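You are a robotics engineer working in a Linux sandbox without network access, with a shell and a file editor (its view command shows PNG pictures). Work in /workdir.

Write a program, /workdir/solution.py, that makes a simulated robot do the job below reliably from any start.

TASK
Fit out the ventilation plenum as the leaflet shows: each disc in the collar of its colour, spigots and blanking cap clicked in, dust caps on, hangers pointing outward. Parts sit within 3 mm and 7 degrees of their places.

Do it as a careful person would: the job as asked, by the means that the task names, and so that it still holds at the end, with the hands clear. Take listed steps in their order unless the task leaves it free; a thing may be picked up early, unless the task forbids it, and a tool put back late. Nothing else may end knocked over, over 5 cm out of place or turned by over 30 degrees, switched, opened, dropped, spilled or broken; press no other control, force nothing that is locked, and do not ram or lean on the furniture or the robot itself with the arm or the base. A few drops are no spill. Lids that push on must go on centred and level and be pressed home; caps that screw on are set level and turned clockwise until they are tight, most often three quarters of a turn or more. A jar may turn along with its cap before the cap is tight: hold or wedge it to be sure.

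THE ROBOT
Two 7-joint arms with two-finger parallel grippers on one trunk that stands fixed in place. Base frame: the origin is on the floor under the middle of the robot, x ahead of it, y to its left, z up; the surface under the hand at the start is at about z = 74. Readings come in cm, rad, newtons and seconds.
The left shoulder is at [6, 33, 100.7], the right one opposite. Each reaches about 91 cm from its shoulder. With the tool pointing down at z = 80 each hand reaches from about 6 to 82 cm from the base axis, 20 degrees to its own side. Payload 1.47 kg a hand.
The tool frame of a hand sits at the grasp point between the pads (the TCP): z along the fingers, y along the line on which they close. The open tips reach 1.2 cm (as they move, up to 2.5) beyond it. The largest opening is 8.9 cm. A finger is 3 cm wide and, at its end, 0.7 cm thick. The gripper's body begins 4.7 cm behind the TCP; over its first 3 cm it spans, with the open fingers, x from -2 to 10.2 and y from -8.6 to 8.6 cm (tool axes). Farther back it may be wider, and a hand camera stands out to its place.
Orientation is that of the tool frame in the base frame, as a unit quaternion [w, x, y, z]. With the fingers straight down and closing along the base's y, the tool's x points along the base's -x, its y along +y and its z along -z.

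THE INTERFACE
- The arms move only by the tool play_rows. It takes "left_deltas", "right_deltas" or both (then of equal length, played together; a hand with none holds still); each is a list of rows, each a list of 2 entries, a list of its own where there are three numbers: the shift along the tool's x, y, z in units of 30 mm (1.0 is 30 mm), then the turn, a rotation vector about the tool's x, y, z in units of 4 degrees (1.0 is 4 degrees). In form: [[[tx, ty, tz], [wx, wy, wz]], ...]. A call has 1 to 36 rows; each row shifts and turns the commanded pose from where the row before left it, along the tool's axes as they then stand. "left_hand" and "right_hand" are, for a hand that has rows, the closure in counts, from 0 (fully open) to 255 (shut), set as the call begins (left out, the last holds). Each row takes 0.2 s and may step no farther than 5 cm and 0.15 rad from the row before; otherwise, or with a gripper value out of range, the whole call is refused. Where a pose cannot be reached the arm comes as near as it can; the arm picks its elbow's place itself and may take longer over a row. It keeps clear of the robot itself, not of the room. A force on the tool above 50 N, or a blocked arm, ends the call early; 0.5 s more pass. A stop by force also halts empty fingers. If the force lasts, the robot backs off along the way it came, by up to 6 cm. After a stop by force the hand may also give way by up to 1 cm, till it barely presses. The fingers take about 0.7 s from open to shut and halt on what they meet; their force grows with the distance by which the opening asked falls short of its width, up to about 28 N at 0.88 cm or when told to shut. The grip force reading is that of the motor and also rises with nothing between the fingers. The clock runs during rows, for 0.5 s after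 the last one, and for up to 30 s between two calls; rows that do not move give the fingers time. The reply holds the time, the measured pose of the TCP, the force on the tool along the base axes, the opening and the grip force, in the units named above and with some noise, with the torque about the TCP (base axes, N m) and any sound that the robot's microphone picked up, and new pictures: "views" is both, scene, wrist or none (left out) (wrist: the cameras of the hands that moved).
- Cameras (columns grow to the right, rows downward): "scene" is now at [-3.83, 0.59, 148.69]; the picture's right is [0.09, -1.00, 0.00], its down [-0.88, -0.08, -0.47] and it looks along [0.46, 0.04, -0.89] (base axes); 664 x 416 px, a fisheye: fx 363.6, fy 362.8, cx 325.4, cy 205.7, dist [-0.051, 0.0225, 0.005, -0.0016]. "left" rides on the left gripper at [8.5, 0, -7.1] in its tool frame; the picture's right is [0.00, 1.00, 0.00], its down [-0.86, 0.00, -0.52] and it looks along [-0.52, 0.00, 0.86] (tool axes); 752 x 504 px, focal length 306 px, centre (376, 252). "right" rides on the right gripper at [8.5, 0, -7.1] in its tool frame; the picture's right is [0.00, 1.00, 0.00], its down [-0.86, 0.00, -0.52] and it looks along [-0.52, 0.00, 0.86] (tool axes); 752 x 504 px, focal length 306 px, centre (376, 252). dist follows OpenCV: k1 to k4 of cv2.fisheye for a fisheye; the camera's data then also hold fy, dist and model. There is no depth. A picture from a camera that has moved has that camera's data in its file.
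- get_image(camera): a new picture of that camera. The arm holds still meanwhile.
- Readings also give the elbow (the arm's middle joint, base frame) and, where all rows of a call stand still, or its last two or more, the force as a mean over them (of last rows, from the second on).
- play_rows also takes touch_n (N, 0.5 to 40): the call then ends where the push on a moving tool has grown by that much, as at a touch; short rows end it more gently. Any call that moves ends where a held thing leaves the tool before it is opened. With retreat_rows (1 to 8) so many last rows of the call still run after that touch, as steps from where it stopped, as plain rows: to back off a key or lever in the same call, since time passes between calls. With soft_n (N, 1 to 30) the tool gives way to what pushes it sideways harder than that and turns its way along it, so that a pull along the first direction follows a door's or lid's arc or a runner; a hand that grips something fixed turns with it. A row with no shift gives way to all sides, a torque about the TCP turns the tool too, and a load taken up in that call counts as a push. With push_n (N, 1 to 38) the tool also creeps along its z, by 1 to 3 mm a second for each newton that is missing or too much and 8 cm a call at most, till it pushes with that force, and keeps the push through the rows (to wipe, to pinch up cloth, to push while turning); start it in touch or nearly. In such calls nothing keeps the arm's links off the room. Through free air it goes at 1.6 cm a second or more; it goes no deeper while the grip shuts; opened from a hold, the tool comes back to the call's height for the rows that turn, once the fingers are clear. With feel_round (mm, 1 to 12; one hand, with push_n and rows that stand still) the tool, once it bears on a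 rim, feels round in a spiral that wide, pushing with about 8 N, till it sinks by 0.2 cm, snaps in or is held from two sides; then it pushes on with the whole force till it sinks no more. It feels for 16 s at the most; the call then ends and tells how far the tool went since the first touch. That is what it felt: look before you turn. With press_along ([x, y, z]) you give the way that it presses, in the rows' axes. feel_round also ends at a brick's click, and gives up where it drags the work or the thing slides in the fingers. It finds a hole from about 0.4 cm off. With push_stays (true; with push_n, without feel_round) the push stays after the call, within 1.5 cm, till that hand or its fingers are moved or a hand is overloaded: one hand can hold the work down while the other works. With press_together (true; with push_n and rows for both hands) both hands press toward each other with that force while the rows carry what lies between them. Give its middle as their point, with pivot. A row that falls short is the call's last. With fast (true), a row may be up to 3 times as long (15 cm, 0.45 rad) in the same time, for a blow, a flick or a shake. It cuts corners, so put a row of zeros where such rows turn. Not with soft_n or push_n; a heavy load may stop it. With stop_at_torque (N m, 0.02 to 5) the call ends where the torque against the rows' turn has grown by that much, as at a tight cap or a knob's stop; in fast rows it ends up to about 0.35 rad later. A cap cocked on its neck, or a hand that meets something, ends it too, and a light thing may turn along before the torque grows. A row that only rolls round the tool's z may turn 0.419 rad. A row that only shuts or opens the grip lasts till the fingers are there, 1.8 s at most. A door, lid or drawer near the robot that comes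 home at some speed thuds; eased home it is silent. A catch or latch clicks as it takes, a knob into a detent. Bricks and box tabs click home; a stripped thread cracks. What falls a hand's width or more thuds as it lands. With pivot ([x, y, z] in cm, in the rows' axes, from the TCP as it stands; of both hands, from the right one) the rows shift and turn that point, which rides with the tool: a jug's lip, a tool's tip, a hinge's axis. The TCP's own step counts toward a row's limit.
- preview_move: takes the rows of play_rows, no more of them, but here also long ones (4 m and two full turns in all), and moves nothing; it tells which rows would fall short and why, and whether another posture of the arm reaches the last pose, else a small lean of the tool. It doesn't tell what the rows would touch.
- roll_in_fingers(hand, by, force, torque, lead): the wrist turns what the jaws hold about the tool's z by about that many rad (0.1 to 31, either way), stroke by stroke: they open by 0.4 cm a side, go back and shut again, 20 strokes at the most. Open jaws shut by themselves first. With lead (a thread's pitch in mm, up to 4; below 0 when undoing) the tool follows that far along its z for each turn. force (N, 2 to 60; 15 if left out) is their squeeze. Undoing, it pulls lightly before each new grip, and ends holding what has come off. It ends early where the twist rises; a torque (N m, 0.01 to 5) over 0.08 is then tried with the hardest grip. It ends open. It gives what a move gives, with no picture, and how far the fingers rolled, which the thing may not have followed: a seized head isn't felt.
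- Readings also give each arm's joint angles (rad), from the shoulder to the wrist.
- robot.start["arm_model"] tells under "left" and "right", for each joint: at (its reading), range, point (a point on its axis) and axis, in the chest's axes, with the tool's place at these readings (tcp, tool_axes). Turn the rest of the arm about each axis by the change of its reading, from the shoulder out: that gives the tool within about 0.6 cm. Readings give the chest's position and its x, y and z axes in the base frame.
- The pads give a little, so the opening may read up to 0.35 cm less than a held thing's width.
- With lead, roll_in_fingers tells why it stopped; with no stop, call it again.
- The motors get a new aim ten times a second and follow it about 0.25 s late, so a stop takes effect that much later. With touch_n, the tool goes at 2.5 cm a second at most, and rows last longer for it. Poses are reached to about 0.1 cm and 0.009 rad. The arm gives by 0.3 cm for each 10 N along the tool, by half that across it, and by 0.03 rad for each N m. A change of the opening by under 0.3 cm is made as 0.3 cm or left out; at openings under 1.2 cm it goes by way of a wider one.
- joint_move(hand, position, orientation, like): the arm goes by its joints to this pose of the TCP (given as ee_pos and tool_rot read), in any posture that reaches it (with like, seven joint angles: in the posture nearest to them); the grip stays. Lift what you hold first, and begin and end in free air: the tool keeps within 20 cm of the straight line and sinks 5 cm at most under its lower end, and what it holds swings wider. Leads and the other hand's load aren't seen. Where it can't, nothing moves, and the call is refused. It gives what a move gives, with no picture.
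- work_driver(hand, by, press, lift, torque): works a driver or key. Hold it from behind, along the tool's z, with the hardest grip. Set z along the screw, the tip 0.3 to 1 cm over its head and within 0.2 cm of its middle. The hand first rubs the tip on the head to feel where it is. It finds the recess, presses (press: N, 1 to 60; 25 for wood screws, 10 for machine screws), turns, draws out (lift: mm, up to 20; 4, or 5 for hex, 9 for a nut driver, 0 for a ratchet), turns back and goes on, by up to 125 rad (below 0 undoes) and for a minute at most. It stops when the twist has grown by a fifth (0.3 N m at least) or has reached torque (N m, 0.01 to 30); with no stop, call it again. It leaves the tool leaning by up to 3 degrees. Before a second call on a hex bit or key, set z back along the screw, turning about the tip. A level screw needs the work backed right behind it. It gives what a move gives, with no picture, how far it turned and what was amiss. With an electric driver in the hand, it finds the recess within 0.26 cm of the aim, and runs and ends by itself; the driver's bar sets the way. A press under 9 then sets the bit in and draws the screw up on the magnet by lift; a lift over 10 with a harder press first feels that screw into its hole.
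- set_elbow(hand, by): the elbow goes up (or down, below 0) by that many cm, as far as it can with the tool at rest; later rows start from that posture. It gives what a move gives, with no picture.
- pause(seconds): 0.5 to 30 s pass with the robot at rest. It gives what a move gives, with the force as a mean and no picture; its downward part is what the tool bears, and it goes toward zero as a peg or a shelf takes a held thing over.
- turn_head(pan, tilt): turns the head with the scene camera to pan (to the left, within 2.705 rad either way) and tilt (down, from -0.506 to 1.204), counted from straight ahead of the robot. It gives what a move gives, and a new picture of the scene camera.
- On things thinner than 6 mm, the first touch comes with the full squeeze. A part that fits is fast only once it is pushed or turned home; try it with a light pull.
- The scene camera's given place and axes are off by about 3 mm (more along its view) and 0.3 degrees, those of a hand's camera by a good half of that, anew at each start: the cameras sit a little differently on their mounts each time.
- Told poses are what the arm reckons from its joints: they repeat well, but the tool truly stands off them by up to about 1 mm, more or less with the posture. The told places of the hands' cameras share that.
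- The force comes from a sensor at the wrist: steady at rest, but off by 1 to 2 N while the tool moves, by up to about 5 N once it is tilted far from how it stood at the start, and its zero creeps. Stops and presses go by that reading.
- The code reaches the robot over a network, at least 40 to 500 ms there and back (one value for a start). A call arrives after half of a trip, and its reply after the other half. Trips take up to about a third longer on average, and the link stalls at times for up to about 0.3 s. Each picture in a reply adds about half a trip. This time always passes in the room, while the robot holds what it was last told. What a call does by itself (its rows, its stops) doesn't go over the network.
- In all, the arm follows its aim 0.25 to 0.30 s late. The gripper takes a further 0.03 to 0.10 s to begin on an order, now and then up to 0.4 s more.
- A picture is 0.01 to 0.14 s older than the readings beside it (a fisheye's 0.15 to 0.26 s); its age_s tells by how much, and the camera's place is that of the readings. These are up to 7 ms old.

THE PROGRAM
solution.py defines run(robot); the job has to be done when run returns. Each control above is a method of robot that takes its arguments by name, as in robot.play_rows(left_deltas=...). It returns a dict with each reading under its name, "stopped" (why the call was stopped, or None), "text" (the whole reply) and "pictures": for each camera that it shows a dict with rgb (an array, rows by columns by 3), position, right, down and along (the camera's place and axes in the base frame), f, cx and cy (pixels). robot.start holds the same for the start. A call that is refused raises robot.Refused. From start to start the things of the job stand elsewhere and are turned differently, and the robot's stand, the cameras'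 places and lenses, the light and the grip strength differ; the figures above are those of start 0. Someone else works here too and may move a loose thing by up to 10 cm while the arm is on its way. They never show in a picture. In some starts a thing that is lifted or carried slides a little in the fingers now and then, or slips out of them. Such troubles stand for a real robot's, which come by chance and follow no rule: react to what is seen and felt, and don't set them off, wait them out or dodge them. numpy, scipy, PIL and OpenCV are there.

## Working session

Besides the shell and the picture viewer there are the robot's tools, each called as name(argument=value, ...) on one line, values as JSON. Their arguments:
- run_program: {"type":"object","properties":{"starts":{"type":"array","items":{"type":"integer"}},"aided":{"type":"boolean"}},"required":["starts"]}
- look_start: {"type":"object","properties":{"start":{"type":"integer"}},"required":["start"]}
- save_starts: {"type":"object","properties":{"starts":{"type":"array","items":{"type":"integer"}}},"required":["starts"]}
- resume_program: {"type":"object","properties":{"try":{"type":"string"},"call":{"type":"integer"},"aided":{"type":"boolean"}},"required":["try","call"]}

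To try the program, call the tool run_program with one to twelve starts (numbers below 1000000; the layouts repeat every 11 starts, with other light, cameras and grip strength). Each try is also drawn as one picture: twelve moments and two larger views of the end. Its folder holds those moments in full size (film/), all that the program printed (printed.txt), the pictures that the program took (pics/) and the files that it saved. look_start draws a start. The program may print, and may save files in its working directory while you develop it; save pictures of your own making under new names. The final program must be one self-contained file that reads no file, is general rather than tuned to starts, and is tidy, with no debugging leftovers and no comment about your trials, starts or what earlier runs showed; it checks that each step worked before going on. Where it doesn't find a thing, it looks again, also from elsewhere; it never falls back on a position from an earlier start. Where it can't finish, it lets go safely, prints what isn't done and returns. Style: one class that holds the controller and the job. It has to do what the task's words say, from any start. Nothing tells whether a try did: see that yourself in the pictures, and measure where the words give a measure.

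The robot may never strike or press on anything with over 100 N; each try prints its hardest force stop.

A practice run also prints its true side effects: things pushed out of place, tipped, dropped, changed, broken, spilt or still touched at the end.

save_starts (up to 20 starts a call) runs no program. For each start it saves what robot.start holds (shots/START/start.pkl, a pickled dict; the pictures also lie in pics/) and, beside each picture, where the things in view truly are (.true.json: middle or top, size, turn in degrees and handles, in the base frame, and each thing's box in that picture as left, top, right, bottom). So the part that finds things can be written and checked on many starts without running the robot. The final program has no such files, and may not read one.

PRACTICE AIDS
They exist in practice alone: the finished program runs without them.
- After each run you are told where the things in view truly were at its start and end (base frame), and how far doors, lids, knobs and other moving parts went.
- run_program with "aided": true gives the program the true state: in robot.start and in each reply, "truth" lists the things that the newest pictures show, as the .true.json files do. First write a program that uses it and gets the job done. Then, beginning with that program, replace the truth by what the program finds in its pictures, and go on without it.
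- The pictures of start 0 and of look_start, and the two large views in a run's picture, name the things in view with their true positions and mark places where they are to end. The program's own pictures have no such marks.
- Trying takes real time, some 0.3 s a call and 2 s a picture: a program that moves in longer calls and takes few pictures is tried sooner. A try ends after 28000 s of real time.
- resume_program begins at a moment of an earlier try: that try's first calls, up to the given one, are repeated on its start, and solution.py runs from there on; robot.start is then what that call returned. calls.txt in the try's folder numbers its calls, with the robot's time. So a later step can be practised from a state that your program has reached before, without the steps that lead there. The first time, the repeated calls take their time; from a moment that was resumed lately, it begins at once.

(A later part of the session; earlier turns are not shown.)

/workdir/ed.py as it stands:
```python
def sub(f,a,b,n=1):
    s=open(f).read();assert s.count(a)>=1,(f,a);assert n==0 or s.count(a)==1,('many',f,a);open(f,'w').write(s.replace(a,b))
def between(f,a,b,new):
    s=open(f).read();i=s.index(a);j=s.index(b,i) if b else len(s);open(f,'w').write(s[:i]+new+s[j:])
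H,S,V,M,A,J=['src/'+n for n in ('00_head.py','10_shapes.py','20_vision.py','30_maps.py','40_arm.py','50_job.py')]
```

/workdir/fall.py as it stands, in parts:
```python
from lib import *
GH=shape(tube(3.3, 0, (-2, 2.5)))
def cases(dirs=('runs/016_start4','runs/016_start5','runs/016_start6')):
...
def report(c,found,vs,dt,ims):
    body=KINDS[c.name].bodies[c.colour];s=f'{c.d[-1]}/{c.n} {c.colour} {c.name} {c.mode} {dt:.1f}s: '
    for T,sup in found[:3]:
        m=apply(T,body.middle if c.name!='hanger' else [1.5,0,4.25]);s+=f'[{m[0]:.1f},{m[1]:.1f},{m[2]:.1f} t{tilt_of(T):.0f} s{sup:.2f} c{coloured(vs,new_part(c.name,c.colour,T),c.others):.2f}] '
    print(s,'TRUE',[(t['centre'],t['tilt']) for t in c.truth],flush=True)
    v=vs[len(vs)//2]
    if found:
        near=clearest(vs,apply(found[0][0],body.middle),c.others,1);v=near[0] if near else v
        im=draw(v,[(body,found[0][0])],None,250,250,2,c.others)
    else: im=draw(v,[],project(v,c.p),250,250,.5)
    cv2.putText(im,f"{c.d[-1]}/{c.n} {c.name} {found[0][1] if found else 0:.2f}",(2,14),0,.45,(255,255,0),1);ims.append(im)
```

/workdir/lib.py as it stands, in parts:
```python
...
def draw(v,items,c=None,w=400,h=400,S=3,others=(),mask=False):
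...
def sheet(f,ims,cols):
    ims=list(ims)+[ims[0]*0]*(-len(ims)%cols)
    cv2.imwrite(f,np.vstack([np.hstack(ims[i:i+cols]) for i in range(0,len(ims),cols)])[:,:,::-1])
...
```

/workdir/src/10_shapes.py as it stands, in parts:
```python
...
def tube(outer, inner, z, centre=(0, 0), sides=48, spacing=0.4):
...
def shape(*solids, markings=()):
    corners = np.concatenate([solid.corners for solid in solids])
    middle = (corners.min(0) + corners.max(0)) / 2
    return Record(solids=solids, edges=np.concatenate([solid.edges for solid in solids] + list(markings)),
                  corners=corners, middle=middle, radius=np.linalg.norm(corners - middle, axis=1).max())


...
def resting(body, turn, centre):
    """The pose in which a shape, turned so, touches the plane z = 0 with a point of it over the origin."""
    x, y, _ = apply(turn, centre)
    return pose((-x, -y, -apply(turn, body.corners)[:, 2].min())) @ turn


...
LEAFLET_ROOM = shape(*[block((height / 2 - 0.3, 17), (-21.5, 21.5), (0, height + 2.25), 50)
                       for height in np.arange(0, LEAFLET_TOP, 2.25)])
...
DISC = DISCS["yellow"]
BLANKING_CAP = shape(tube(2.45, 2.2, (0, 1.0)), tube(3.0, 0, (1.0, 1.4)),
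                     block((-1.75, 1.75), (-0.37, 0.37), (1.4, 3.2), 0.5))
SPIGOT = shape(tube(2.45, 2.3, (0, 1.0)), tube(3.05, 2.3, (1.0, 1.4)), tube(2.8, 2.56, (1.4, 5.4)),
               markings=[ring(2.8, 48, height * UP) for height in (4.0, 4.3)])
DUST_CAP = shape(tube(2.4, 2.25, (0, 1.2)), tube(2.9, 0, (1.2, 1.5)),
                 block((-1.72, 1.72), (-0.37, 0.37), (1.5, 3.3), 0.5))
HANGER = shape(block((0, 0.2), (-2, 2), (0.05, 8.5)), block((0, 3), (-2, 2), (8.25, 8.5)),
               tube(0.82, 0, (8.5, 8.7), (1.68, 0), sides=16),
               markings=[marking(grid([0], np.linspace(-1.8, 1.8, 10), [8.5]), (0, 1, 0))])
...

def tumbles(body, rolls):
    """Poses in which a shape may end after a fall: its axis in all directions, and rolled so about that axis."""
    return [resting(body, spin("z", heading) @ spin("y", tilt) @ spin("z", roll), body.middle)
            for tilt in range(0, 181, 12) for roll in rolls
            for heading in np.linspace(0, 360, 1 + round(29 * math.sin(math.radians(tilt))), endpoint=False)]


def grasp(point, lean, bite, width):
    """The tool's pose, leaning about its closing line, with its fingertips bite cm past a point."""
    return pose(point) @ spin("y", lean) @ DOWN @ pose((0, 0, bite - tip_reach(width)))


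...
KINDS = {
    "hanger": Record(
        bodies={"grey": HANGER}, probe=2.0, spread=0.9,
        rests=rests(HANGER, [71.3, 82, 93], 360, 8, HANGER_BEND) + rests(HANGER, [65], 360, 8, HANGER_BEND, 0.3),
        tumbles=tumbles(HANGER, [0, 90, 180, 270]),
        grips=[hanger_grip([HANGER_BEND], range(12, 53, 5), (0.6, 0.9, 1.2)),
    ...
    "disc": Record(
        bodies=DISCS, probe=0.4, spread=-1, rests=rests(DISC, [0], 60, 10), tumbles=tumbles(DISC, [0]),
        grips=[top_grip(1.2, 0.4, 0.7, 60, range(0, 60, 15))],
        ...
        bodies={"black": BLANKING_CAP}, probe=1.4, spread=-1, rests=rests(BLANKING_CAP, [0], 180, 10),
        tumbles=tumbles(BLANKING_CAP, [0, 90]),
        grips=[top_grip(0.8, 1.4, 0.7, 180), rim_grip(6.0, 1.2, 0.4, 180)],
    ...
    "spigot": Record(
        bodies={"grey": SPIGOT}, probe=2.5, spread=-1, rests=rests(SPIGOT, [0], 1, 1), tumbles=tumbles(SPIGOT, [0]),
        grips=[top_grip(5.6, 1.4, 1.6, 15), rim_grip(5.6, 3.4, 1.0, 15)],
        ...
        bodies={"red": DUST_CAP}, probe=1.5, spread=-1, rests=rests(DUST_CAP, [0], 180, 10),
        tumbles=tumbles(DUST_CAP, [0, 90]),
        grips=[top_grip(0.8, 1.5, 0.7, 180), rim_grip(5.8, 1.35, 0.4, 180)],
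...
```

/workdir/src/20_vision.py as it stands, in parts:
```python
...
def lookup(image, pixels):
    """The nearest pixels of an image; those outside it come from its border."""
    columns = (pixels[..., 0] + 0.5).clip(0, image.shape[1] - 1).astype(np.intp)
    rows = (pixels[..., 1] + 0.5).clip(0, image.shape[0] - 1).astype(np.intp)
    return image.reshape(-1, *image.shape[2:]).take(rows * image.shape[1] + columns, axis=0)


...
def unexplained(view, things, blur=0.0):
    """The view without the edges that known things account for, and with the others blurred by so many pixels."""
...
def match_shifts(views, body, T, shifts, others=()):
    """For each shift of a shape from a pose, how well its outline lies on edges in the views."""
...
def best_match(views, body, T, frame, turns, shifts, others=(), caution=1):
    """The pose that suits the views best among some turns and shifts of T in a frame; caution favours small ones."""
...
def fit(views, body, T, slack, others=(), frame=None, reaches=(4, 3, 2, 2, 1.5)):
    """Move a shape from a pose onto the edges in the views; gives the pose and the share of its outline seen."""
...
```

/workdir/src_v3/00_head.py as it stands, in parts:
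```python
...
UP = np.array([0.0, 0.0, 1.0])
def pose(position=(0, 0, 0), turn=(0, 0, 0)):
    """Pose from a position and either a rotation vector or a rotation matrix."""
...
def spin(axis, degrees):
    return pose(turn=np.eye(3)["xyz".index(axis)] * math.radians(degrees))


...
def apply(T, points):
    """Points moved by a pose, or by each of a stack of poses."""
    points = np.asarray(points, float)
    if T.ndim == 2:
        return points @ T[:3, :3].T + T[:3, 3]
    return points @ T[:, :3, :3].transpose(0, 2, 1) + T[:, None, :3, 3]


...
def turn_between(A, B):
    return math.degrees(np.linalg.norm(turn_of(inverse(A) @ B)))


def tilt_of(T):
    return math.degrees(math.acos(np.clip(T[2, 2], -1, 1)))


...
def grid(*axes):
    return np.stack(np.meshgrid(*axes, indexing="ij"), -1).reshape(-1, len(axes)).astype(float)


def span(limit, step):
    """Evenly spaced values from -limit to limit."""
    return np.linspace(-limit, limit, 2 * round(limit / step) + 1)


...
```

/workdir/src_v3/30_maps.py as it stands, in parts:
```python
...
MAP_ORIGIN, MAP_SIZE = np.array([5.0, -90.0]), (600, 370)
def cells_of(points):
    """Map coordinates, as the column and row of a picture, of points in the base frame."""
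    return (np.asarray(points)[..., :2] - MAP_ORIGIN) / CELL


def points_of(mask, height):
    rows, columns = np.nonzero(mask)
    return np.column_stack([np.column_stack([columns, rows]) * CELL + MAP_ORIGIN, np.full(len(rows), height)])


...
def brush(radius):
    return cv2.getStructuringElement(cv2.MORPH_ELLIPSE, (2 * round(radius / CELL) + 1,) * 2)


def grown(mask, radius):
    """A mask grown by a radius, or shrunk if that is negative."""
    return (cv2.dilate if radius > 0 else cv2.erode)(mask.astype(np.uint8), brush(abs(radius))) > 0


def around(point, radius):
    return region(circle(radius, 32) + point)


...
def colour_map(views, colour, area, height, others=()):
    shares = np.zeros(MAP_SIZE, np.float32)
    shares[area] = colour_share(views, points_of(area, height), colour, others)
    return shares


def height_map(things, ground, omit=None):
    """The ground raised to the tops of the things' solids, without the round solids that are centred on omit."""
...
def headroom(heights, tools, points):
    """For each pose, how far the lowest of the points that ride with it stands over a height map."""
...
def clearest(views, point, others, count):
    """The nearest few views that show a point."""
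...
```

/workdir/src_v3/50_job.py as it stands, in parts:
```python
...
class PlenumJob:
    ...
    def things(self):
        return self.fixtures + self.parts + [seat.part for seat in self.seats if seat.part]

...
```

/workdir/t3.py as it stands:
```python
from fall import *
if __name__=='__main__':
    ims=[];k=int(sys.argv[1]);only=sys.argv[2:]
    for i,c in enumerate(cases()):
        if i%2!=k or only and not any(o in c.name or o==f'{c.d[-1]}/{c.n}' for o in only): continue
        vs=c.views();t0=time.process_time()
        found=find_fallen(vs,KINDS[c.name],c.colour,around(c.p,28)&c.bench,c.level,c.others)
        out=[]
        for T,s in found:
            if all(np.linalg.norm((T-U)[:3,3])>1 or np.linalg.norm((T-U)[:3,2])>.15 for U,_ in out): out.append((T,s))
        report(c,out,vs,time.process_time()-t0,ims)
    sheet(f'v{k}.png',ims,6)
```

```bash
cd /workdir && cat >> src/30_maps.py <<'EOF'


def tiles(places):
    """Places in groups that are small enough to be seen alike."""
    while len(places):
        middle = places[np.linalg.norm(places - places[0], axis=1) < 6.5].mean(0)
        near = np.linalg.norm(places - middle, axis=1) < 6.5
        yield places[near]
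        places = places[~near]


def find_fallen(views, kind, colour, area, level, others):
    """Fitted poses and their support for a part that may lie in any way, also on other things; the best first."""
    body, tops, found = kind.bodies[colour], height_map(others, np.float32(level)), []
    area = area & (height_map([other for other in others if other.body is LEAFLET_ROOM], np.float32(0)) == 0)
    alike = [other for other in others if getattr(other, "colour", None) == colour]
    tinted = ((colour_map(views, colour, area, level + 1.5, others) > 0.4)
              | (colour_map(views, colour, area & (tops > level), tops[area & (tops > level)] + 1, alike) > 0.6))
    tinted = grown(grown(grown(tinted, 0.6), -1.5), 1.2) & area & (np.indices(MAP_SIZE).sum(0) % 2 == 0)
    sharp, soft = ([unexplained(view, others, blur) for view in views] for blur in (0, 1.5))
    under, points = cv2.erode(tops, brush(0.3)), body.edges[::5, 0]
    for places in tiles(points_of(tinted, 0)):
        middle = places.mean(0) + UP * np.median(lookup(tops, cells_of(places)))
        near, guesses = clearest(soft, middle + 2.5 * UP, others, 3), []
        for rest in kind.tumbles if near else ():
            turned = apply(rest, points)
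            spots = places + UP * (lookup(under, cells_of(places[:, None] + turned)) - turned[:, 2]).max(1)[:, None]
            scores = match_shifts(near, body, pose(middle) @ rest, spots - middle)
            guesses.append((scores.max(), pose(spots[scores.argmax()]) @ rest))
        for _, T in sorted(guesses, key=lambda guess: -guess[0])[:12]:
            near = clearest(sharp, apply(T, body.middle) + 1.5 * UP, others, 4)
            T, _ = fit(near, body, T, (1, 1, 0.3, 8, 8, 8), others, reaches=(5, 4, 3))
            if kind.period < 360:
                T = best_match(near, body, T, T, grid([0], [0], span(kind.period / 2, 10)), np.zeros((1, 3)), others, 0)
            T, support = fit(near, body, T, (0.5, 0.5, 0.3, 4, 4, 4), others)
            over_bench, over_things = apply(T, body.corners)[:, 2].min() - level, headroom(under, T[None], points)[0]
            if over_bench > -0.35 and -1.6 < over_things < 0.6:
                found.append((T, support))
    return sorted(found, key=lambda item: -item[1])
EOF
export OMP_NUM_THREADS=1 OPENBLAS_NUM_THREADS=1; (python t3.py 0 > o0.txt 2>&1 & python t3.py 1 > o1.txt 2>&1; wait); cat o0.txt o1.txt | sort -k3,3 -k2,2
```

```text
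4/149 black blanking cap bench 15.9s: [65.2,24.4,75.8 t5 s0.61 c1.00] [65.2,24.6,75.6 t6 s0.54 c1.00] [45.5,10.2,85.0 t102 s0.29 c0.20]  TRUE [([65.2, 24.4, 75.6], 0)]
5/181 black blanking cap plenum 22.4s: [51.0,26.6,75.6 t2 s0.69 c0.97] [62.0,9.4,84.3 t13 s0.28 c0.49] [54.0,1.8,86.6 t24 s0.23 c0.27]  TRUE [([50.9, 26.7, 75.6], 0)]
6/143 black blanking cap bench 8.9s: [49.1,4.7,84.1 t8 s0.39 c0.23] [50.7,6.3,83.7 t162 s0.34 c0.26] [49.4,5.0,84.7 t16 s0.33 c0.26]  TRUE [([56.0, 27.0, 75.6], 180)]
4/133 blue disc rack 2.0s: [47.1,-11.8,75.3 t134 s0.72 c0.96] [48.1,-12.7,76.5 t46 s0.61 c0.95] [47.6,-12.3,75.3 t173 s0.38 c0.93]  TRUE [([47.2, -11.9, 75.1], 136)]
5/146 blue disc bench 1.8s: [74.1,27.4,75.2 t135 s0.75 c0.96] [75.3,27.3,76.5 t45 s0.62 c0.93] [75.1,27.2,75.0 t145 s0.31 c0.90]  TRUE [([74.0, 27.5, 75.2], 137)]
6/107 blue disc plenum 2.6s: [56.5,3.5,85.4 t109 s0.20 c0.48] [55.9,4.0,84.3 t108 s0.19 c0.50] [55.1,4.4,84.4 t110 s0.19 c0.22]  TRUE [([57.1, 4.1, 80.7], 180)]
5/165 green disc bench 1.6s: [71.2,-31.1,75.1 t1 s0.81 c0.86]  TRUE [([71.2, -30.9, 75.1], 0)]
6/124 green disc plenum 1.6s: [47.1,-32.1,76.5 t76 s0.37 c0.95] [46.8,-32.1,76.5 t74 s0.37 c0.91] [45.8,-32.1,75.9 t107 s0.31 c0.79]  TRUE [([47.0, -33.6, 75.2], 137)]
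4/80 orange disc bench 1.9s: [69.0,33.6,75.1 t1 s0.67 c1.00]  TRUE [([69.1, 33.6, 75.1], 0)]
5/95 orange disc bench 1.6s: [45.6,-35.8,75.0 t1 s0.68 c0.99]  TRUE [([45.6, -35.7, 75.1], 0)]
6/61 orange disc plenum 2.7s: [69.6,11.6,75.1 t135 s0.63 c1.00] [69.5,12.9,76.4 t45 s0.55 c0.96]  TRUE [([69.6, 11.7, 75.2], 137)]
4/98 purple disc bench 0.1s:  TRUE [([89.0, 50.6, 75.2], 137)]
5/115 purple disc bench 1.8s: [72.2,36.9,75.0 t0 s0.77 c0.96]  TRUE [([72.2, 37.1, 75.1], 0)]
6/81 purple disc bench 1.7s: [74.2,38.8,75.1 t0 s0.72 c0.98]  TRUE [([74.1, 38.8, 75.1], 0)]
4/118 yellow disc plenum 2.3s: [43.7,0.8,84.0 t6 s0.25 c0.86] [43.6,0.5,84.2 t6 s0.24 c0.85] [46.3,2.4,84.3 t88 s0.23 c0.15]  TRUE [([43.7, 0.5, 82.6], 0)]
5/130 yellow disc plenum 3.8s: [51.5,5.4,83.5 t27 s0.62 c0.85] [52.6,18.6,85.3 t49 s0.17 c0.50] [52.6,19.6,84.6 t60 s0.16 c0.29]  TRUE [([51.5, 5.5, 83.6], 26)]
6/96 yellow disc rack 0.8s: [75.2,-14.9,75.2 t1 s0.71 c0.95]  TRUE [([75.2, -14.8, 75.1], 0)]
4/257 red dust cap rack 5.6s: [38.7,-13.1,77.7 t12 s0.30 c0.95] [45.1,-16.8,76.7 t145 s0.27 c0.88] [39.5,-12.8,78.0 t135 s0.27 c0.70]  TRUE [([37.6, -12.8, 75.6], 0), ([44.4, -16.2, 75.6], 0)]
4/274 red dust cap rack 8.5s: [38.5,-13.1,77.3 t7 s0.38 c0.98] [35.7,-10.5,76.7 t58 s0.37 c0.38] [39.8,-27.8,80.4 t37 s0.30 c0.01]  TRUE [([43.3, -26.7, 75.6], 144), ([37.6, -12.8, 75.6], 0)]
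4/290 red dust cap bench 5.1s: [77.0,-25.9,75.5 t0 s0.79 c1.00] [46.3,-26.1,78.7 t139 s0.24 c0.65] [45.7,-25.8,78.7 t115 s0.19 c0.72]  TRUE [([37.6, -12.8, 75.6], 0), ([77.0, -25.9, 75.6], 0)]
4/307 red dust cap rack 9.8s: [48.4,-22.6,75.6 t144 s0.55 c1.00] [48.7,-22.5,75.6 t153 s0.39 c0.98] [37.4,-10.6,76.4 t130 s0.36 c0.44]  TRUE [([37.6, -12.8, 75.6], 0), ([48.4, -22.6, 75.6], 144)]
5/274 red dust cap rack 0.1s:  TRUE [([98.3, -37.8, 75.6], 0)]
5/294 red dust cap bench 3.3s: [45.8,39.5,75.5 t141 s0.73 c1.00] [45.5,39.8,75.7 t166 s0.45 c0.96] [45.6,39.8,75.7 t178 s0.41 c0.96]  TRUE [([45.7, 39.6, 75.6], 144), ([98.3, -37.8, 75.6], 0)]
5/313 red dust cap bench 6.6s: [52.4,43.7,75.5 t179 s0.79 c0.87] [52.9,43.9,75.9 t165 s0.54 c0.84] [52.4,43.7,75.9 t153 s0.54 c0.88]  TRUE [([98.3, -37.8, 75.6], 0), ([52.3, 43.8, 75.6], 180)]
6/263 red dust cap rack 2.7s: [51.1,-18.2,77.9 t170 s0.47 c0.97] [50.7,-17.5,77.7 t145 s0.41 c0.97] [50.8,-17.5,77.4 t159 s0.41 c0.95]  TRUE [([50.4, -17.5, 75.7], 140)]
6/280 red dust cap bench 5.7s: [74.1,-9.4,75.6 t1 s0.75 c1.00] [53.3,-16.3,78.6 t134 s0.41 c0.89] [54.6,-16.3,80.6 t145 s0.34 c0.76]  TRUE [([74.1, -9.4, 75.6], 0)]
6/300 red dust cap bench 3.8s: [52.3,47.5,75.7 t4 s0.80 c1.00]  TRUE [([52.2, 47.5, 75.6], 0)]
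6/321 red dust cap bench 5.9s: [57.9,-37.4,76.0 t154 s0.40 c0.96] [57.9,-37.2,75.5 t176 s0.39 c0.98] [52.9,-20.7,79.8 t153 s0.27 c0.48]  TRUE [([58.0, -37.1, 75.6], 144)]
6/336 red dust cap rack 12.2s: [67.6,-31.4,76.0 t169 s0.46 c0.97] [67.5,-31.5,75.9 t159 s0.42 c0.98] [58.9,-36.2,79.0 t156 s0.27 c0.71]  TRUE [([67.2, -31.6, 75.6], 144)]
4/43 grey hanger plenum 98.1s: [73.7,0.0,84.8 t169 s0.59 c0.95] [73.6,-2.5,82.6 t40 s0.51 c0.90] [73.7,0.5,86.0 t113 s0.50 c1.00]  TRUE [([50.9, 4.6, 83.8], 90)]
4/63 grey hanger bench 7.6s: [74.7,-8.8,80.1 t89 s0.41 c0.66] [75.8,-9.6,83.4 t107 s0.38 c0.71] [75.1,-8.8,79.0 t72 s0.38 c0.73]  TRUE [([64.5, -50.1, 75.5], 90)]
5/47 grey hanger bench 49.1s: [66.5,4.4,83.4 t127 s0.38 c0.17] [53.7,7.4,82.9 t95 s0.38 c0.83] [62.0,1.2,86.9 t122 s0.37 c0.36]  TRUE [([28.8, 31.3, 1.5], 90)]
5/77 grey hanger plenum 88.5s: [82.9,15.6,86.1 t44 s0.53 c0.92] [80.7,16.9,82.4 t164 s0.52 c0.96] [61.5,0.6,82.2 t79 s0.50 c1.00]  TRUE [([28.8, 31.3, 1.5], 90), ([61.3, 0.5, 82.3], 80)]
6/45 grey hanger bench 18.2s: [79.8,22.0,92.4 t96 s0.58 c0.88] [80.0,23.4,93.2 t125 s0.57 c0.90] [60.4,17.2,86.4 t157 s0.55 c0.77]  TRUE [([89.8, 21.2, 75.8], 90)]
4/165 grey spigot plenum 65.2s: [73.4,12.7,84.4 t87 s0.27 c0.90] [51.5,9.8,85.7 t60 s0.26 c1.00] [71.0,23.1,82.5 t47 s0.26 c0.85]  TRUE []
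4/182 grey spigot plenum 53.5s: [31.8,-8.1,77.0 t171 s0.40 c0.95] [31.7,-8.2,77.0 t176 s0.34 c0.97] [31.6,-8.1,77.7 t172 s0.29 c0.99]  TRUE []
4/198 grey spigot rack 20.6s: [41.9,-23.4,77.1 t93 s0.66 c1.00] [41.7,-23.1,77.0 t96 s0.47 c1.00] [31.9,-8.3,77.0 t173 s0.42 c0.80]  TRUE [([41.9, -23.4, 77.0], 94)]
4/213 grey spigot rack 48.0s: [68.1,5.5,77.0 t93 s0.70 c0.98] [68.0,5.9,76.9 t95 s0.46 c0.99] [73.1,11.5,84.4 t105 s0.45 c0.80]  TRUE [([68.2, 5.5, 77.0], 94)]
4/231 grey spigot bench 18.2s: [72.3,42.9,77.5 t161 s0.35 c0.69] [72.3,42.9,77.0 t169 s0.33 c0.79] [72.3,42.9,77.0 t169 s0.33 c0.79]  TRUE [([72.7, 43.6, 76.7], 0), ([68.2, 5.5, 77.0], 94)]
5/196 grey spigot plenum 71.2s: [51.2,0.0,88.4 t129 s0.35 c0.27] [83.4,24.9,86.7 t118 s0.29 c0.93] [83.5,26.8,84.9 t46 s0.29 c0.89]  TRUE [([71.3, 17.3, 77.5], 59)]
5/214 grey spigot bench 10.5s: [63.2,54.7,77.1 t93 s0.73 c1.00] [63.3,54.8,77.2 t90 s0.45 c1.00] [63.2,54.8,77.3 t89 s0.42 c1.00]  TRUE [([63.1, 54.9, 77.0], 94)]
5/235 grey spigot bench 11.3s: [44.5,-28.1,76.8 t178 s0.66 c0.84] [44.4,-27.9,77.3 t171 s0.46 c0.86] [43.9,-28.2,77.6 t152 s0.46 c0.87]  TRUE [([63.1, 54.9, 77.0], 94)]
5/253 grey spigot bench 14.1s: [44.5,-28.1,76.7 t178 s0.65 c0.85] [59.2,-20.5,77.0 t3 s0.49 c0.69] [44.0,-28.3,77.3 t159 s0.49 c0.91]  TRUE [([63.1, 54.9, 77.0], 94)]
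6/163 grey spigot bench 8.6s: [47.6,-42.2,76.7 t178 s0.61 c0.87] [47.3,-42.3,77.2 t170 s0.44 c0.93] [46.9,-42.0,77.5 t154 s0.43 c0.90]  TRUE [([72.4, 25.4, 76.7], 0)]
6/178 grey spigot plenum 63.0s: [69.5,0.4,77.3 t94 s0.65 c1.00] [69.5,0.4,76.9 t86 s0.51 c1.00] [76.0,11.5,84.0 t107 s0.33 c0.88]  TRUE [([72.4, 25.4, 76.7], 0)]
6/206 grey spigot bench 12.2s: [55.3,28.3,81.0 t20 s0.30 c0.60] [48.9,15.3,86.3 t40 s0.27 c0.33] [44.1,16.0,84.1 t80 s0.27 c0.55]  TRUE [([-32.6, 23.3, 3.0], 94)]
6/221 grey spigot rack 26.8s: [69.6,0.6,76.8 t94 s0.66 c0.97] [48.1,-41.6,77.7 t170 s0.52 c0.89] [69.1,-0.1,76.9 t82 s0.49 c0.94]  TRUE [([63.0, 25.5, 76.7], 0), ([55.4, -21.7, 76.7], 0), ([-32.6, 23.3, 3.0], 94)]
6/246 grey spigot bench 4.0s: [56.5,28.4,80.5 t11 s0.27 c0.53] [55.1,29.3,80.0 t25 s0.25 c0.56] [56.0,29.0,80.3 t22 s0.24 c0.58]  TRUE [([78.2, 55.1, 76.7], 0), ([-32.6, 23.3, 3.0], 94)]
```

```bash
cd /workdir && cat > t4.py <<'EOF'
from fall import *
def flat(body,tilt,roll,step=10): return [resting(body,spin('z',h)@spin('y',tilt)@spin('z',roll),body.middle) for h in range(0,360,step)]
ST={'disc':flat(DISC,136.5,0),'dust cap':flat(DUST_CAP,144,90)+flat(DUST_CAP,180,0,30)+flat(DUST_CAP,0,0,30),'blanking cap':flat(BLANKING_CAP,146,90)+flat(BLANKING_CAP,180,0,30),'hanger':flat(HANGER,90,180,8),'spigot':flat(SPIGOT,94,0)+flat(SPIGOT,0,0,360)}
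ims=[]
for c in cases():
    if f'{c.d[-1]}/{c.n}' not in sys.argv[1:]: continue
    vs=c.views();kind=KINDS[c.name];body=kind.bodies[c.colour]
    t=min(c.truth,key=lambda t:(t['tilt']==0)*50+np.linalg.norm(np.array(t['centre'])-c.p));m=np.r_[t['centre'][:2],c.level]
    near=clearest(vs,m+2*UP,c.others,4);sh=grid(span(1.2,.2),span(1.2,.2),[0])
    sc=np.array([match_shifts(near,body,pose(m)@r,sh) for r in ST[c.name]]);i,j=np.unravel_index(sc.argmax(),sc.shape)
    T,s=fit(near,body,pose(m+sh[j])@ST[c.name][i],(.5,.5,.3,4,4,5),c.others)
    print(c.d[-1],c.n,c.name,len(vs),len(near),round(sc.max(),2),round(s,2),apply(T,body.middle),round(tilt_of(T)),t['centre'],t['tilt'])
    for v in (near+near+near)[:3]: ims.append(draw(v,[(body,T)],None,260,260,3,c.others,mask=True))
sheet('v.png',ims,6)
EOF
export OMP_NUM_THREADS=1 OPENBLAS_NUM_THREADS=1; python t4.py 6/143 6/124 4/257 4/274 6/321 6/336 4/63 6/263 4/231 4/307
```

```text
4 63 hanger 3 2 0.59 0.6 [ 64.31 -50.15  75.36] 88 [64.5, -50.1, 75.5] 90
4 231 spigot 3 1 0.58 0.65 [68.11  5.28 76.93] 96 [68.2, 5.5, 77.0] 94
4 257 dust cap 3 3 0.67 0.7 [ 44.39 -16.19  75.75] 1 [44.4, -16.2, 75.6] 0
4 274 dust cap 3 3 0.68 0.62 [ 43.09 -26.61  75.51] 146 [43.3, -26.7, 75.6] 144
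4 307 dust cap 3 3 0.66 0.63 [ 48.42 -22.61  75.63] 143 [48.4, -22.6, 75.6] 144
6 124 disc 3 2 0.68 0.81 [ 46.96 -33.82  75.02] 137 [47.0, -33.6, 75.2] 137
6 143 blanking cap 3 3 0.69 0.69 [55.88 27.04 75.13] 170 [56.0, 27.0, 75.6] 180
6 263 dust cap 2 2 0.73 0.76 [ 50.31 -17.35  75.5 ] 138 [50.4, -17.5, 75.7] 140
6 321 dust cap 3 3 0.67 0.36 [ 57.86 -37.35  75.75] 174 [58.0, -37.1, 75.6] 144
6 336 dust cap 3 3 0.69 0.68 [ 67.19 -31.63  75.37] 142 [67.2, -31.6, 75.6] 144
```

View /workdir/v.png

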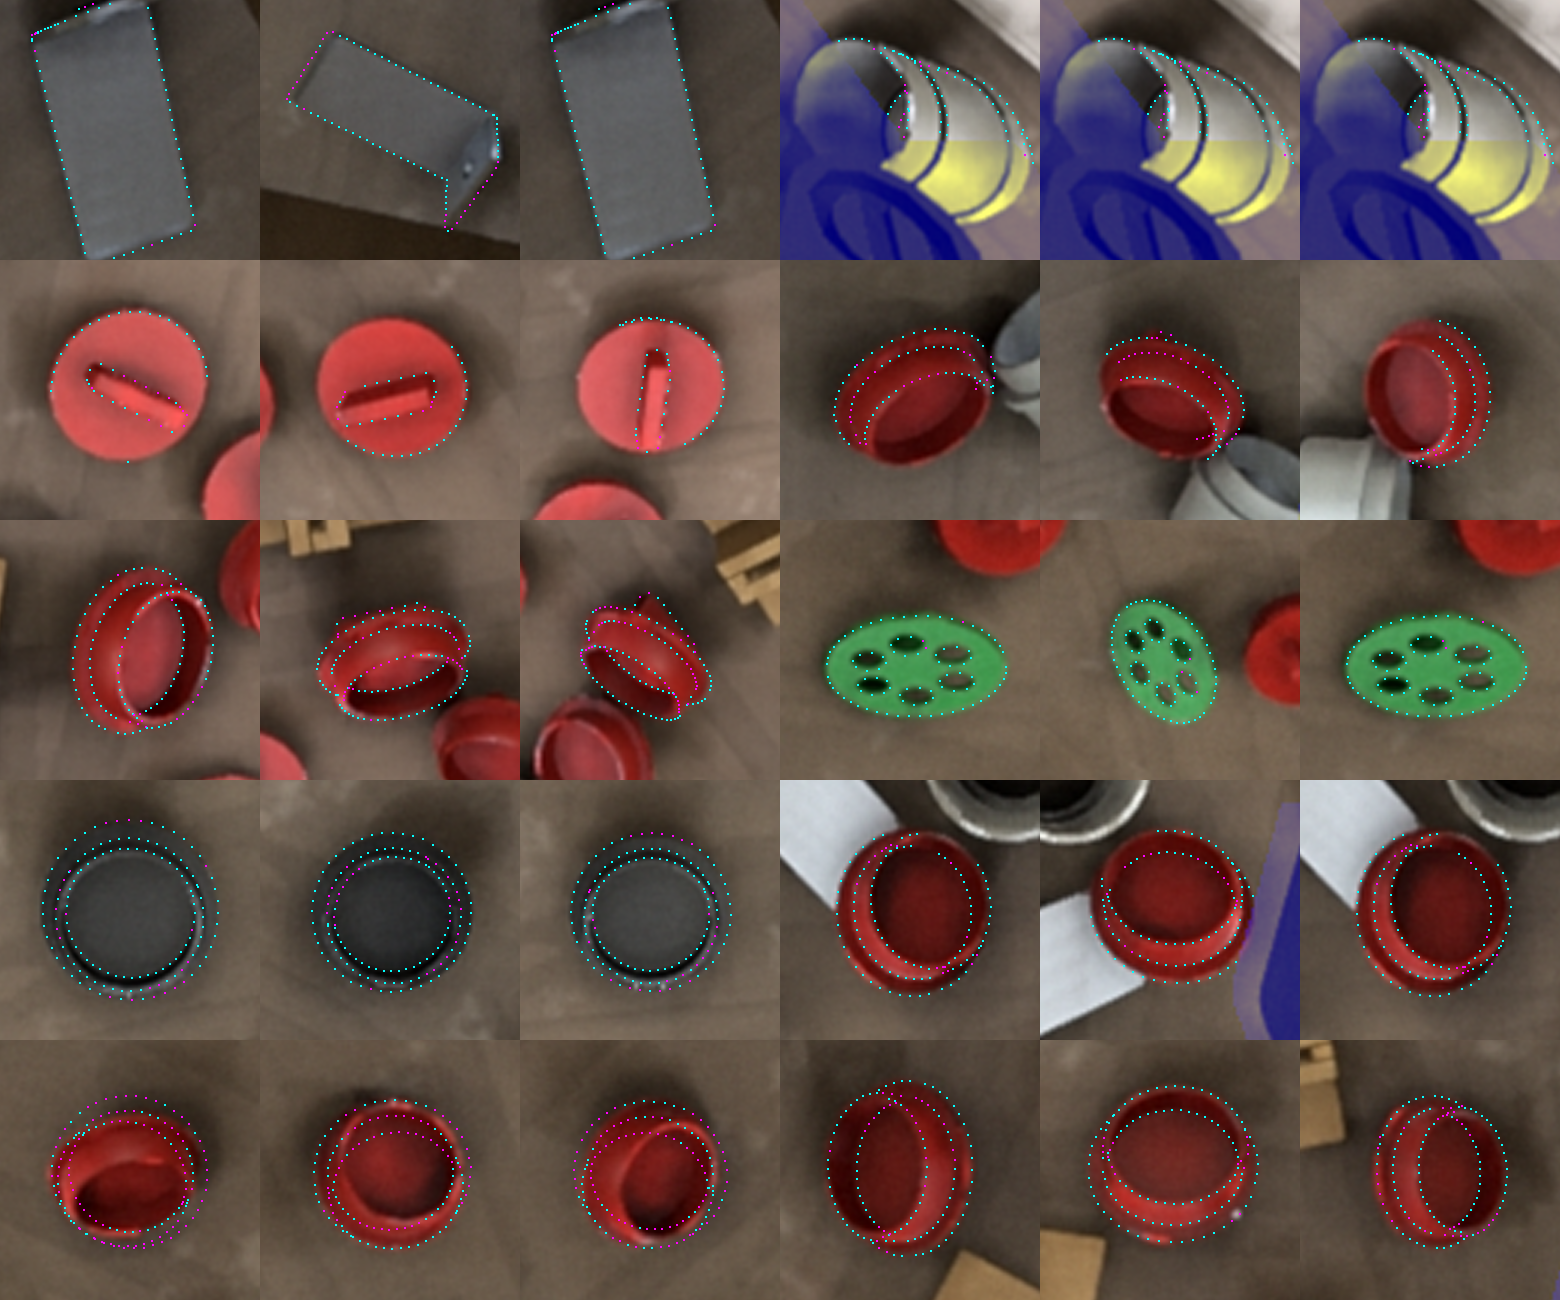

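```bash
cd /workdir && python - <<'EOF'
from ed import *
between(S,'def tumbles(','def grasp(','''def tumbles(body, lying, rolls):
    """Poses in which a shape may end after a fall: at all tilts, that of lying over included, and some rolls."""
    return [resting(body, spin("z", heading) @ spin("y", tilt) @ spin("z", roll), body.middle)
            for tilt in {0, 180, *np.arange(lying % 12, 180, 12)} for roll in rolls
            for heading in np.linspace(0, 360, 1 + round(29 * math.sin(math.radians(tilt))), endpoint=False)]


''')
sub(S,"tumbles(HANGER, [0, 90, 180, 270])","tumbles(HANGER, 90, [0, 90, 180, 270])")
sub(S,"tumbles(DISC, [0])","tumbles(DISC, 136.5, [0])")
sub(S,"tumbles(BLANKING_CAP, [0, 90])","tumbles(BLANKING_CAP, 146, [0, 90])")
sub(S,"tumbles(SPIGOT, [0])","tumbles(SPIGOT, 94, [0])")
sub(S,"tumbles(DUST_CAP, [0, 90])","tumbles(DUST_CAP, 144, [0, 90])")
between(M,'def tiles(',None,'''def tiles(places):
    """Places in groups that are small enough to be seen alike."""
    while len(places):
        middle = places[np.linalg.norm(places - places[0], axis=1) < 6.5].mean(0)
        near = np.linalg.norm(places - middle, axis=1) < 6.5
        yield places[near]
        places = places[~near]


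def distinct(found, body, distance, turn=360):
    """Scored poses, the best first, without those within a distance and a turn of a better one."""
    kept = []
    for T, score in sorted(found, key=lambda item: -item[1]):
        if all(np.linalg.norm(apply(T, body.middle) - apply(better, body.middle)) > distance
               or turn_between(T, better) > turn for better, _ in kept):
            kept.append((T, score))
            yield T, score


def find_fallen(views, kind, colour, area, level, others, perched):
    """Fitted poses and their support for parts that lie in any way: on the bench, or perched on other things."""
    body, found = kind.bodies[colour], []
    tops = height_map([other for other in others if other.body is not LEAFLET_ROOM], np.float32(level))
    area = area & (height_map(others, tops) == tops) & ((tops > level) | (not perched))
    if perched:
        alike = [other for other in others if getattr(other, "colour", None) == colour]
        tinted = colour_map(views, colour, area, tops[area] + 1, alike) > 0.6
    else:
        tinted = colour_map(views, colour, area, level + 1.5, others) > 0.4
    tinted = grown(grown(grown(tinted, 0.6), -1.2), 1.2) & (np.indices(MAP_SIZE).sum(0) % 2 == 0)
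    sharp, soft = ([unexplained(view, others, blur) for view in views] for blur in (0, 1.5))
    under = cv2.erode(tops, brush(0.3))
    for places in tiles(points_of(tinted, 0)):
        middle = places.mean(0) + UP * (np.median(lookup(tops, cells_of(places))) if perched else level)
        near, guesses = clearest(soft, middle + 2.5 * UP, others, 3), []
        if len(near) < 1 + perched:
            continue
        for rest in kind.tumbles:
            points = apply(rest, body.edges[::5, 0])
            heights = (lookup(under, cells_of(places[:, None] + points)) - points[:, 2]).max(1) if perched else level
            spots = places + np.outer(heights, UP)
            scores = match_shifts(near, body, pose(middle) @ rest, spots - middle)
            guesses.append((pose(spots[scores.argmax()]) @ rest, scores.max()))
        near = clearest(sharp, middle + 2.5 * UP, others, 4)
        for T, _ in itertools.islice(distinct(guesses, body, 1, 20), 15):
            T, _ = fit(near, body, T, (0.5, 0.5, 0.02, 0.3, 0.3, 6), others, reaches=(5, 4, 3))
            rolls = grid([0], [0], span(kind.period % 360 / 2, 10))
            T = best_match(near, body, T, T, rolls, np.zeros((1, 3)), others, 0)
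            for slack in ((0.5, 0.5, 0.02, 0.3, 0.3, 6), (0.5, 0.5, 0.3, 6, 6, 6)):
                T, support = fit(near, body, T, slack, others)
                room = headroom(under, T[None], body.corners)[0]
                if apply(T, body.corners)[:, 2].min() > level - 0.3 and -1.6 < room < 0.6:
                    found.append((T, support))
    return found
''')
sub('fall.py',"GH=shape(tube(3.3, 0, (-2, 2.5)))","GH=shape(tube(2.2, 0, (-2, 1.5)))")
sub('t3.py',"found=find_fallen(vs,KINDS[c.name],c.colour,around(c.p,28)&c.bench,c.level,c.others)","""found=find_fallen(vs,KINDS[c.name],c.colour,around(c.p,28)&c.bench,c.level,c.others,False)
        if max([f[1] for f in found]+[0])<.55: found+=find_fallen(vs,KINDS[c.name],c.colour,around(c.p,28)&c.bench,c.level,c.others,True)
        found.sort(key=lambda f:-f[1])""")
EOF
export OMP_NUM_THREADS=1 OPENBLAS_NUM_THREADS=1; (python t3.py 0 > o0.txt 2>&1 & python t3.py 1 > o1.txt 2>&1; wait); cat o0.txt o1.txt | sort -k3,3 -k2,2
```

```text
4/149 black blanking cap bench 5.0s: [65.2,24.4,75.8 t5 s0.62 c1.00] [65.1,24.5,75.9 t9 s0.57 c1.00] [65.3,24.5,75.8 t12 s0.53 c1.00]  TRUE [([65.2, 24.4, 75.6], 0)]
5/181 black blanking cap plenum 6.2s: [51.0,26.6,75.6 t2 s0.69 c0.97] [51.0,26.5,75.8 t13 s0.45 c0.97] [51.0,26.7,76.1 t14 s0.43 c0.98]  TRUE [([50.9, 26.7, 75.6], 0)]
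6/143 black blanking cap bench 6.7s: [56.0,27.1,75.7 t170 s0.67 c0.97] [56.0,27.0,75.6 t170 s0.63 c0.99] [56.1,27.0,75.6 t180 s0.61 c0.99]  TRUE [([56.0, 27.0, 75.6], 180)]
4/133 blue disc rack 2.3s: [47.1,-11.8,75.3 t134 s0.71 c0.95] [48.1,-12.7,76.5 t46 s0.60 c0.95] [47.2,-12.0,75.2 t142 s0.51 c0.96]  TRUE [([47.2, -11.9, 75.1], 136)]
5/146 blue disc bench 2.3s: [74.1,27.4,75.2 t135 s0.74 c0.96] [75.3,27.3,76.5 t45 s0.61 c0.93] [74.4,27.1,75.3 t144 s0.43 c0.93]  TRUE [([74.0, 27.5, 75.2], 137)]
6/107 blue disc plenum 6.7s: [54.4,-5.4,83.7 t112 s0.21 c0.12] [56.9,4.0,84.0 t0 s0.20 c0.94] [55.3,4.3,83.7 t114 s0.18 c0.35]  TRUE [([57.1, 4.1, 80.7], 180)]
5/165 green disc bench 2.0s: [71.2,-31.0,75.1 t1 s0.81 c0.86] [71.3,-31.2,75.3 t11 s0.59 c0.87] [71.3,-30.8,75.7 t16 s0.52 c0.86]  TRUE [([71.2, -30.9, 75.1], 0)]
6/124 green disc plenum 1.0s: [46.0,-33.1,76.3 t44 s0.70 c0.93] [45.9,-33.3,76.2 t103 s0.46 c0.90] [46.8,-32.3,76.6 t66 s0.41 c0.92]  TRUE [([47.0, -33.6, 75.2], 137)]
4/80 orange disc bench 2.5s: [69.0,33.6,75.2 t1 s0.66 c1.00] [68.8,33.3,75.8 t16 s0.42 c1.00] [69.1,33.3,75.7 t16 s0.41 c1.00]  TRUE [([69.1, 33.6, 75.1], 0)]
5/95 orange disc bench 2.0s: [45.7,-35.8,75.1 t0 s0.67 c0.99] [45.8,-35.5,75.7 t16 s0.40 c1.00] [45.8,-36.1,75.7 t16 s0.39 c1.00]  TRUE [([45.6, -35.7, 75.1], 0)]
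6/61 orange disc plenum 3.6s: [69.6,11.6,75.1 t135 s0.63 c1.00] [69.5,12.9,76.4 t45 s0.55 c0.96] [69.8,12.6,75.0 t142 s0.28 c0.92]  TRUE [([69.6, 11.7, 75.2], 137)]
4/98 purple disc bench 0.3s:  TRUE [([89.0, 50.6, 75.2], 137)]
5/115 purple disc bench 2.1s: [72.2,36.9,75.0 t0 s0.78 c0.96] [72.0,36.9,75.7 t16 s0.48 c0.98] [72.3,37.2,75.7 t16 s0.47 c0.98]  TRUE [([72.2, 37.1, 75.1], 0)]
6/81 purple disc bench 1.9s: [74.1,38.8,75.1 t0 s0.72 c0.99] [74.1,38.6,75.4 t13 s0.53 c0.99] [74.2,39.1,75.8 t16 s0.42 c0.99]  TRUE [([74.1, 38.8, 75.1], 0)]
4/118 yellow disc plenum 3.3s: [43.7,0.7,84.2 t1 s0.24 c0.86] [46.5,2.1,85.3 t66 s0.23 c0.12] [46.6,2.3,84.2 t77 s0.21 c0.08]  TRUE [([43.7, 0.5, 82.6], 0)]
5/130 yellow disc plenum 6.1s: [51.5,5.4,83.5 t27 s0.62 c0.86] [51.7,5.4,83.8 t20 s0.43 c0.84] [52.0,5.9,82.3 t152 s0.41 c0.83]  TRUE [([51.5, 5.5, 83.6], 26)]
6/96 yellow disc rack 0.8s: [75.2,-14.8,75.1 t1 s0.73 c0.95] [74.0,-16.2,76.5 t61 s0.49 c0.96] [75.1,-15.3,75.8 t16 s0.45 c0.96]  TRUE [([75.2, -14.8, 75.1], 0)]
4/257 red dust cap rack 5.4s: [44.4,-16.2,75.8 t3 s0.67 c1.00] [44.5,-16.2,76.1 t12 s0.52 c1.00] [44.5,-16.2,76.1 t12 s0.51 c1.00]  TRUE [([37.6, -12.8, 75.6], 0), ([44.4, -16.2, 75.6], 0)]
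4/274 red dust cap rack 17.4s: [35.9,-10.8,76.8 t59 s0.37 c0.44] [38.5,-13.1,77.5 t11 s0.35 c0.97] [39.2,-13.3,77.5 t10 s0.31 c0.88]  TRUE [([43.3, -26.7, 75.6], 144), ([37.6, -12.8, 75.6], 0)]
4/290 red dust cap bench 4.1s: [77.0,-25.9,75.6 t0 s0.78 c1.00] [76.9,-25.9,76.1 t12 s0.57 c1.00] [76.9,-26.0,76.0 t14 s0.55 c1.00]  TRUE [([37.6, -12.8, 75.6], 0), ([77.0, -25.9, 75.6], 0)]
4/307 red dust cap rack 5.3s: [48.4,-22.6,75.6 t143 s0.61 c1.00] [47.8,-22.6,76.3 t26 s0.41 c1.00] [48.2,-22.6,75.7 t168 s0.34 c0.95]  TRUE [([37.6, -12.8, 75.6], 0), ([48.4, -22.6, 75.6], 144)]
5/274 red dust cap rack 0.2s:  TRUE [([98.3, -37.8, 75.6], 0)]
5/294 red dust cap bench 6.3s: [45.8,39.5,75.5 t141 s0.73 c1.00] [45.6,39.9,76.2 t159 s0.49 c0.93] [45.6,39.8,75.8 t165 s0.47 c0.96]  TRUE [([45.7, 39.6, 75.6], 144), ([98.3, -37.8, 75.6], 0)]
5/313 red dust cap bench 3.9s: [52.4,43.7,75.6 t180 s0.80 c0.87] [52.5,43.8,75.7 t169 s0.69 c0.86] [52.5,43.6,75.7 t169 s0.69 c0.87]  TRUE [([98.3, -37.8, 75.6], 0), ([52.3, 43.8, 75.6], 180)]
6/263 red dust cap rack 5.7s: [51.0,-18.2,77.9 t168 s0.52 c0.97] [51.0,-18.4,78.4 t161 s0.45 c0.93] [50.9,-18.2,77.9 t147 s0.44 c0.93]  TRUE [([50.4, -17.5, 75.7], 140)]
6/280 red dust cap bench 4.6s: [74.1,-9.4,75.6 t1 s0.74 c1.00] [74.1,-9.4,76.1 t12 s0.54 c1.00] [74.2,-9.3,76.1 t12 s0.53 c1.00]  TRUE [([74.1, -9.4, 75.6], 0)]
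6/300 red dust cap bench 4.0s: [52.3,47.6,75.8 t8 s0.79 c0.99] [52.3,47.5,75.8 t6 s0.79 c1.00] [52.3,47.5,75.8 t6 s0.71 c1.00]  TRUE [([52.2, 47.5, 75.6], 0)]
6/321 red dust cap bench 11.4s: [58.0,-37.1,75.6 t143 s0.53 c0.99] [57.8,-37.4,75.9 t166 s0.41 c0.97] [57.8,-37.4,76.2 t148 s0.40 c0.95]  TRUE [([58.0, -37.1, 75.6], 144)]
6/336 red dust cap rack 14.1s: [67.6,-31.4,76.0 t168 s0.47 c0.96] [67.2,-31.4,76.3 t143 s0.46 c1.00] [67.6,-31.5,76.0 t163 s0.44 c0.98]  TRUE [([67.2, -31.6, 75.6], 144)]
4/43 grey hanger plenum 127.0s: [72.0,20.3,85.7 t66 s0.49 c0.91] [74.0,2.5,85.4 t113 s0.47 c0.99] [75.7,5.2,83.5 t81 s0.44 c0.93]  TRUE [([50.9, 4.6, 83.8], 90)]
4/63 grey hanger bench 4.8s: [64.2,-50.0,75.5 t90 s0.57 c0.90] [64.7,-50.2,75.5 t90 s0.45 c0.89] [64.1,-49.7,76.3 t78 s0.44 c0.84]  TRUE [([64.5, -50.1, 75.5], 90)]
5/47 grey hanger bench 56.9s: [59.7,15.6,87.4 t162 s0.50 c0.42] [49.0,16.3,86.0 t138 s0.45 c0.56] [48.8,20.0,86.2 t150 s0.43 c0.60]  TRUE [([28.8, 31.3, 1.5], 90)]
5/77 grey hanger plenum 107.2s: [36.2,5.7,78.3 t172 s0.51 c0.82] [61.4,0.6,82.1 t78 s0.51 c1.00] [81.6,18.7,80.8 t17 s0.51 c0.99]  TRUE [([28.8, 31.3, 1.5], 90), ([61.3, 0.5, 82.3], 80)]
6/45 grey hanger bench 24.5s: [51.5,16.5,85.3 t104 s0.46 c0.83] [52.2,15.6,87.1 t137 s0.40 c0.60] [78.1,21.0,82.8 t9 s0.40 c0.91]  TRUE [([89.8, 21.2, 75.8], 90)]
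4/165 grey spigot plenum 80.5s: [75.8,20.8,91.0 t82 s0.32 c0.99] [73.4,21.0,86.7 t94 s0.27 c0.99] [71.0,23.1,82.6 t45 s0.26 c0.85]  TRUE []
4/182 grey spigot plenum 69.8s: [31.7,-8.2,76.9 t174 s0.40 c0.95] [31.3,-8.4,77.5 t164 s0.34 c1.00] [31.9,-8.0,77.2 t168 s0.34 c0.95]  TRUE []
4/198 grey spigot rack 32.2s: [42.2,-23.5,77.4 t100 s0.51 c1.00] [41.6,-23.1,77.0 t96 s0.47 c1.00] [31.8,-8.3,77.0 t173 s0.43 c0.80]  TRUE [([41.9, -23.4, 77.0], 94)]
4/213 grey spigot rack 11.2s: [68.1,5.5,77.0 t94 s0.70 c0.98] [68.0,5.9,76.9 t94 s0.47 c0.99] [31.8,-8.2,77.0 t174 s0.41 c0.80]  TRUE [([68.2, 5.5, 77.0], 94)]
4/231 grey spigot bench 27.0s: [72.3,43.9,76.7 t179 s0.44 c0.86] [72.3,43.1,77.3 t19 s0.44 c0.75] [72.0,43.2,77.0 t8 s0.43 c0.81]  TRUE [([72.7, 43.6, 76.7], 0), ([68.2, 5.5, 77.0], 94)]
5/196 grey spigot plenum 96.7s: [87.9,17.3,96.0 t81 s0.42 c0.96] [87.5,18.4,96.0 t106 s0.40 c0.72] [81.2,27.1,82.5 t72 s0.40 c0.57]  TRUE [([71.3, 17.3, 77.5], 59)]
5/214 grey spigot bench 5.4s: [63.2,54.7,77.1 t93 s0.72 c1.00] [63.4,54.9,77.1 t93 s0.43 c1.00] [62.4,54.3,77.9 t118 s0.36 c0.98]  TRUE [([63.1, 54.9, 77.0], 94)]
5/235 grey spigot bench 8.7s: [44.5,-28.1,76.8 t178 s0.65 c0.84] [44.2,-27.9,77.2 t168 s0.49 c0.89] [43.9,-28.2,77.7 t151 s0.47 c0.86]  TRUE [([63.1, 54.9, 77.0], 94)]
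5/253 grey spigot bench 8.7s: [44.5,-28.1,76.8 t178 s0.66 c0.85] [59.4,-20.3,77.2 t8 s0.50 c0.76] [44.0,-28.4,77.6 t154 s0.47 c0.91]  TRUE [([63.1, 54.9, 77.0], 94)]
6/163 grey spigot bench 8.9s: [47.6,-42.2,76.8 t179 s0.62 c0.87] [47.5,-42.0,77.1 t171 s0.44 c0.90] [47.3,-42.2,77.5 t156 s0.42 c0.95]  TRUE [([72.4, 25.4, 76.7], 0)]
6/178 grey spigot plenum 13.7s: [69.5,0.5,77.1 t94 s0.67 c1.00] [69.5,0.3,76.8 t91 s0.42 c1.00] [68.7,-0.5,77.2 t71 s0.33 c0.90]  TRUE [([72.4, 25.4, 76.7], 0)]
6/206 grey spigot bench 28.6s: [53.3,18.5,84.6 t48 s0.33 c0.85] [32.0,61.0,77.7 t119 s0.31 c0.91] [44.1,16.7,84.3 t80 s0.27 c0.50]  TRUE [([-32.6, 23.3, 3.0], 94)]
6/221 grey spigot rack 11.9s: [69.6,0.6,76.9 t94 s0.68 c0.97] [47.7,-42.2,76.8 t178 s0.63 c0.85] [55.9,-21.7,77.1 t10 s0.56 c0.73]  TRUE [([63.0, 25.5, 76.7], 0), ([55.4, -21.7, 76.7], 0), ([-32.6, 23.3, 3.0], 94)]
6/246 grey spigot bench 29.3s: [36.8,70.1,77.8 t122 s0.27 c1.00] [50.1,18.1,85.1 t143 s0.26 c0.53] [33.1,61.7,77.8 t56 s0.26 c0.74]  TRUE [([78.2, 55.1, 76.7], 0), ([-32.6, 23.3, 3.0], 94)]
```

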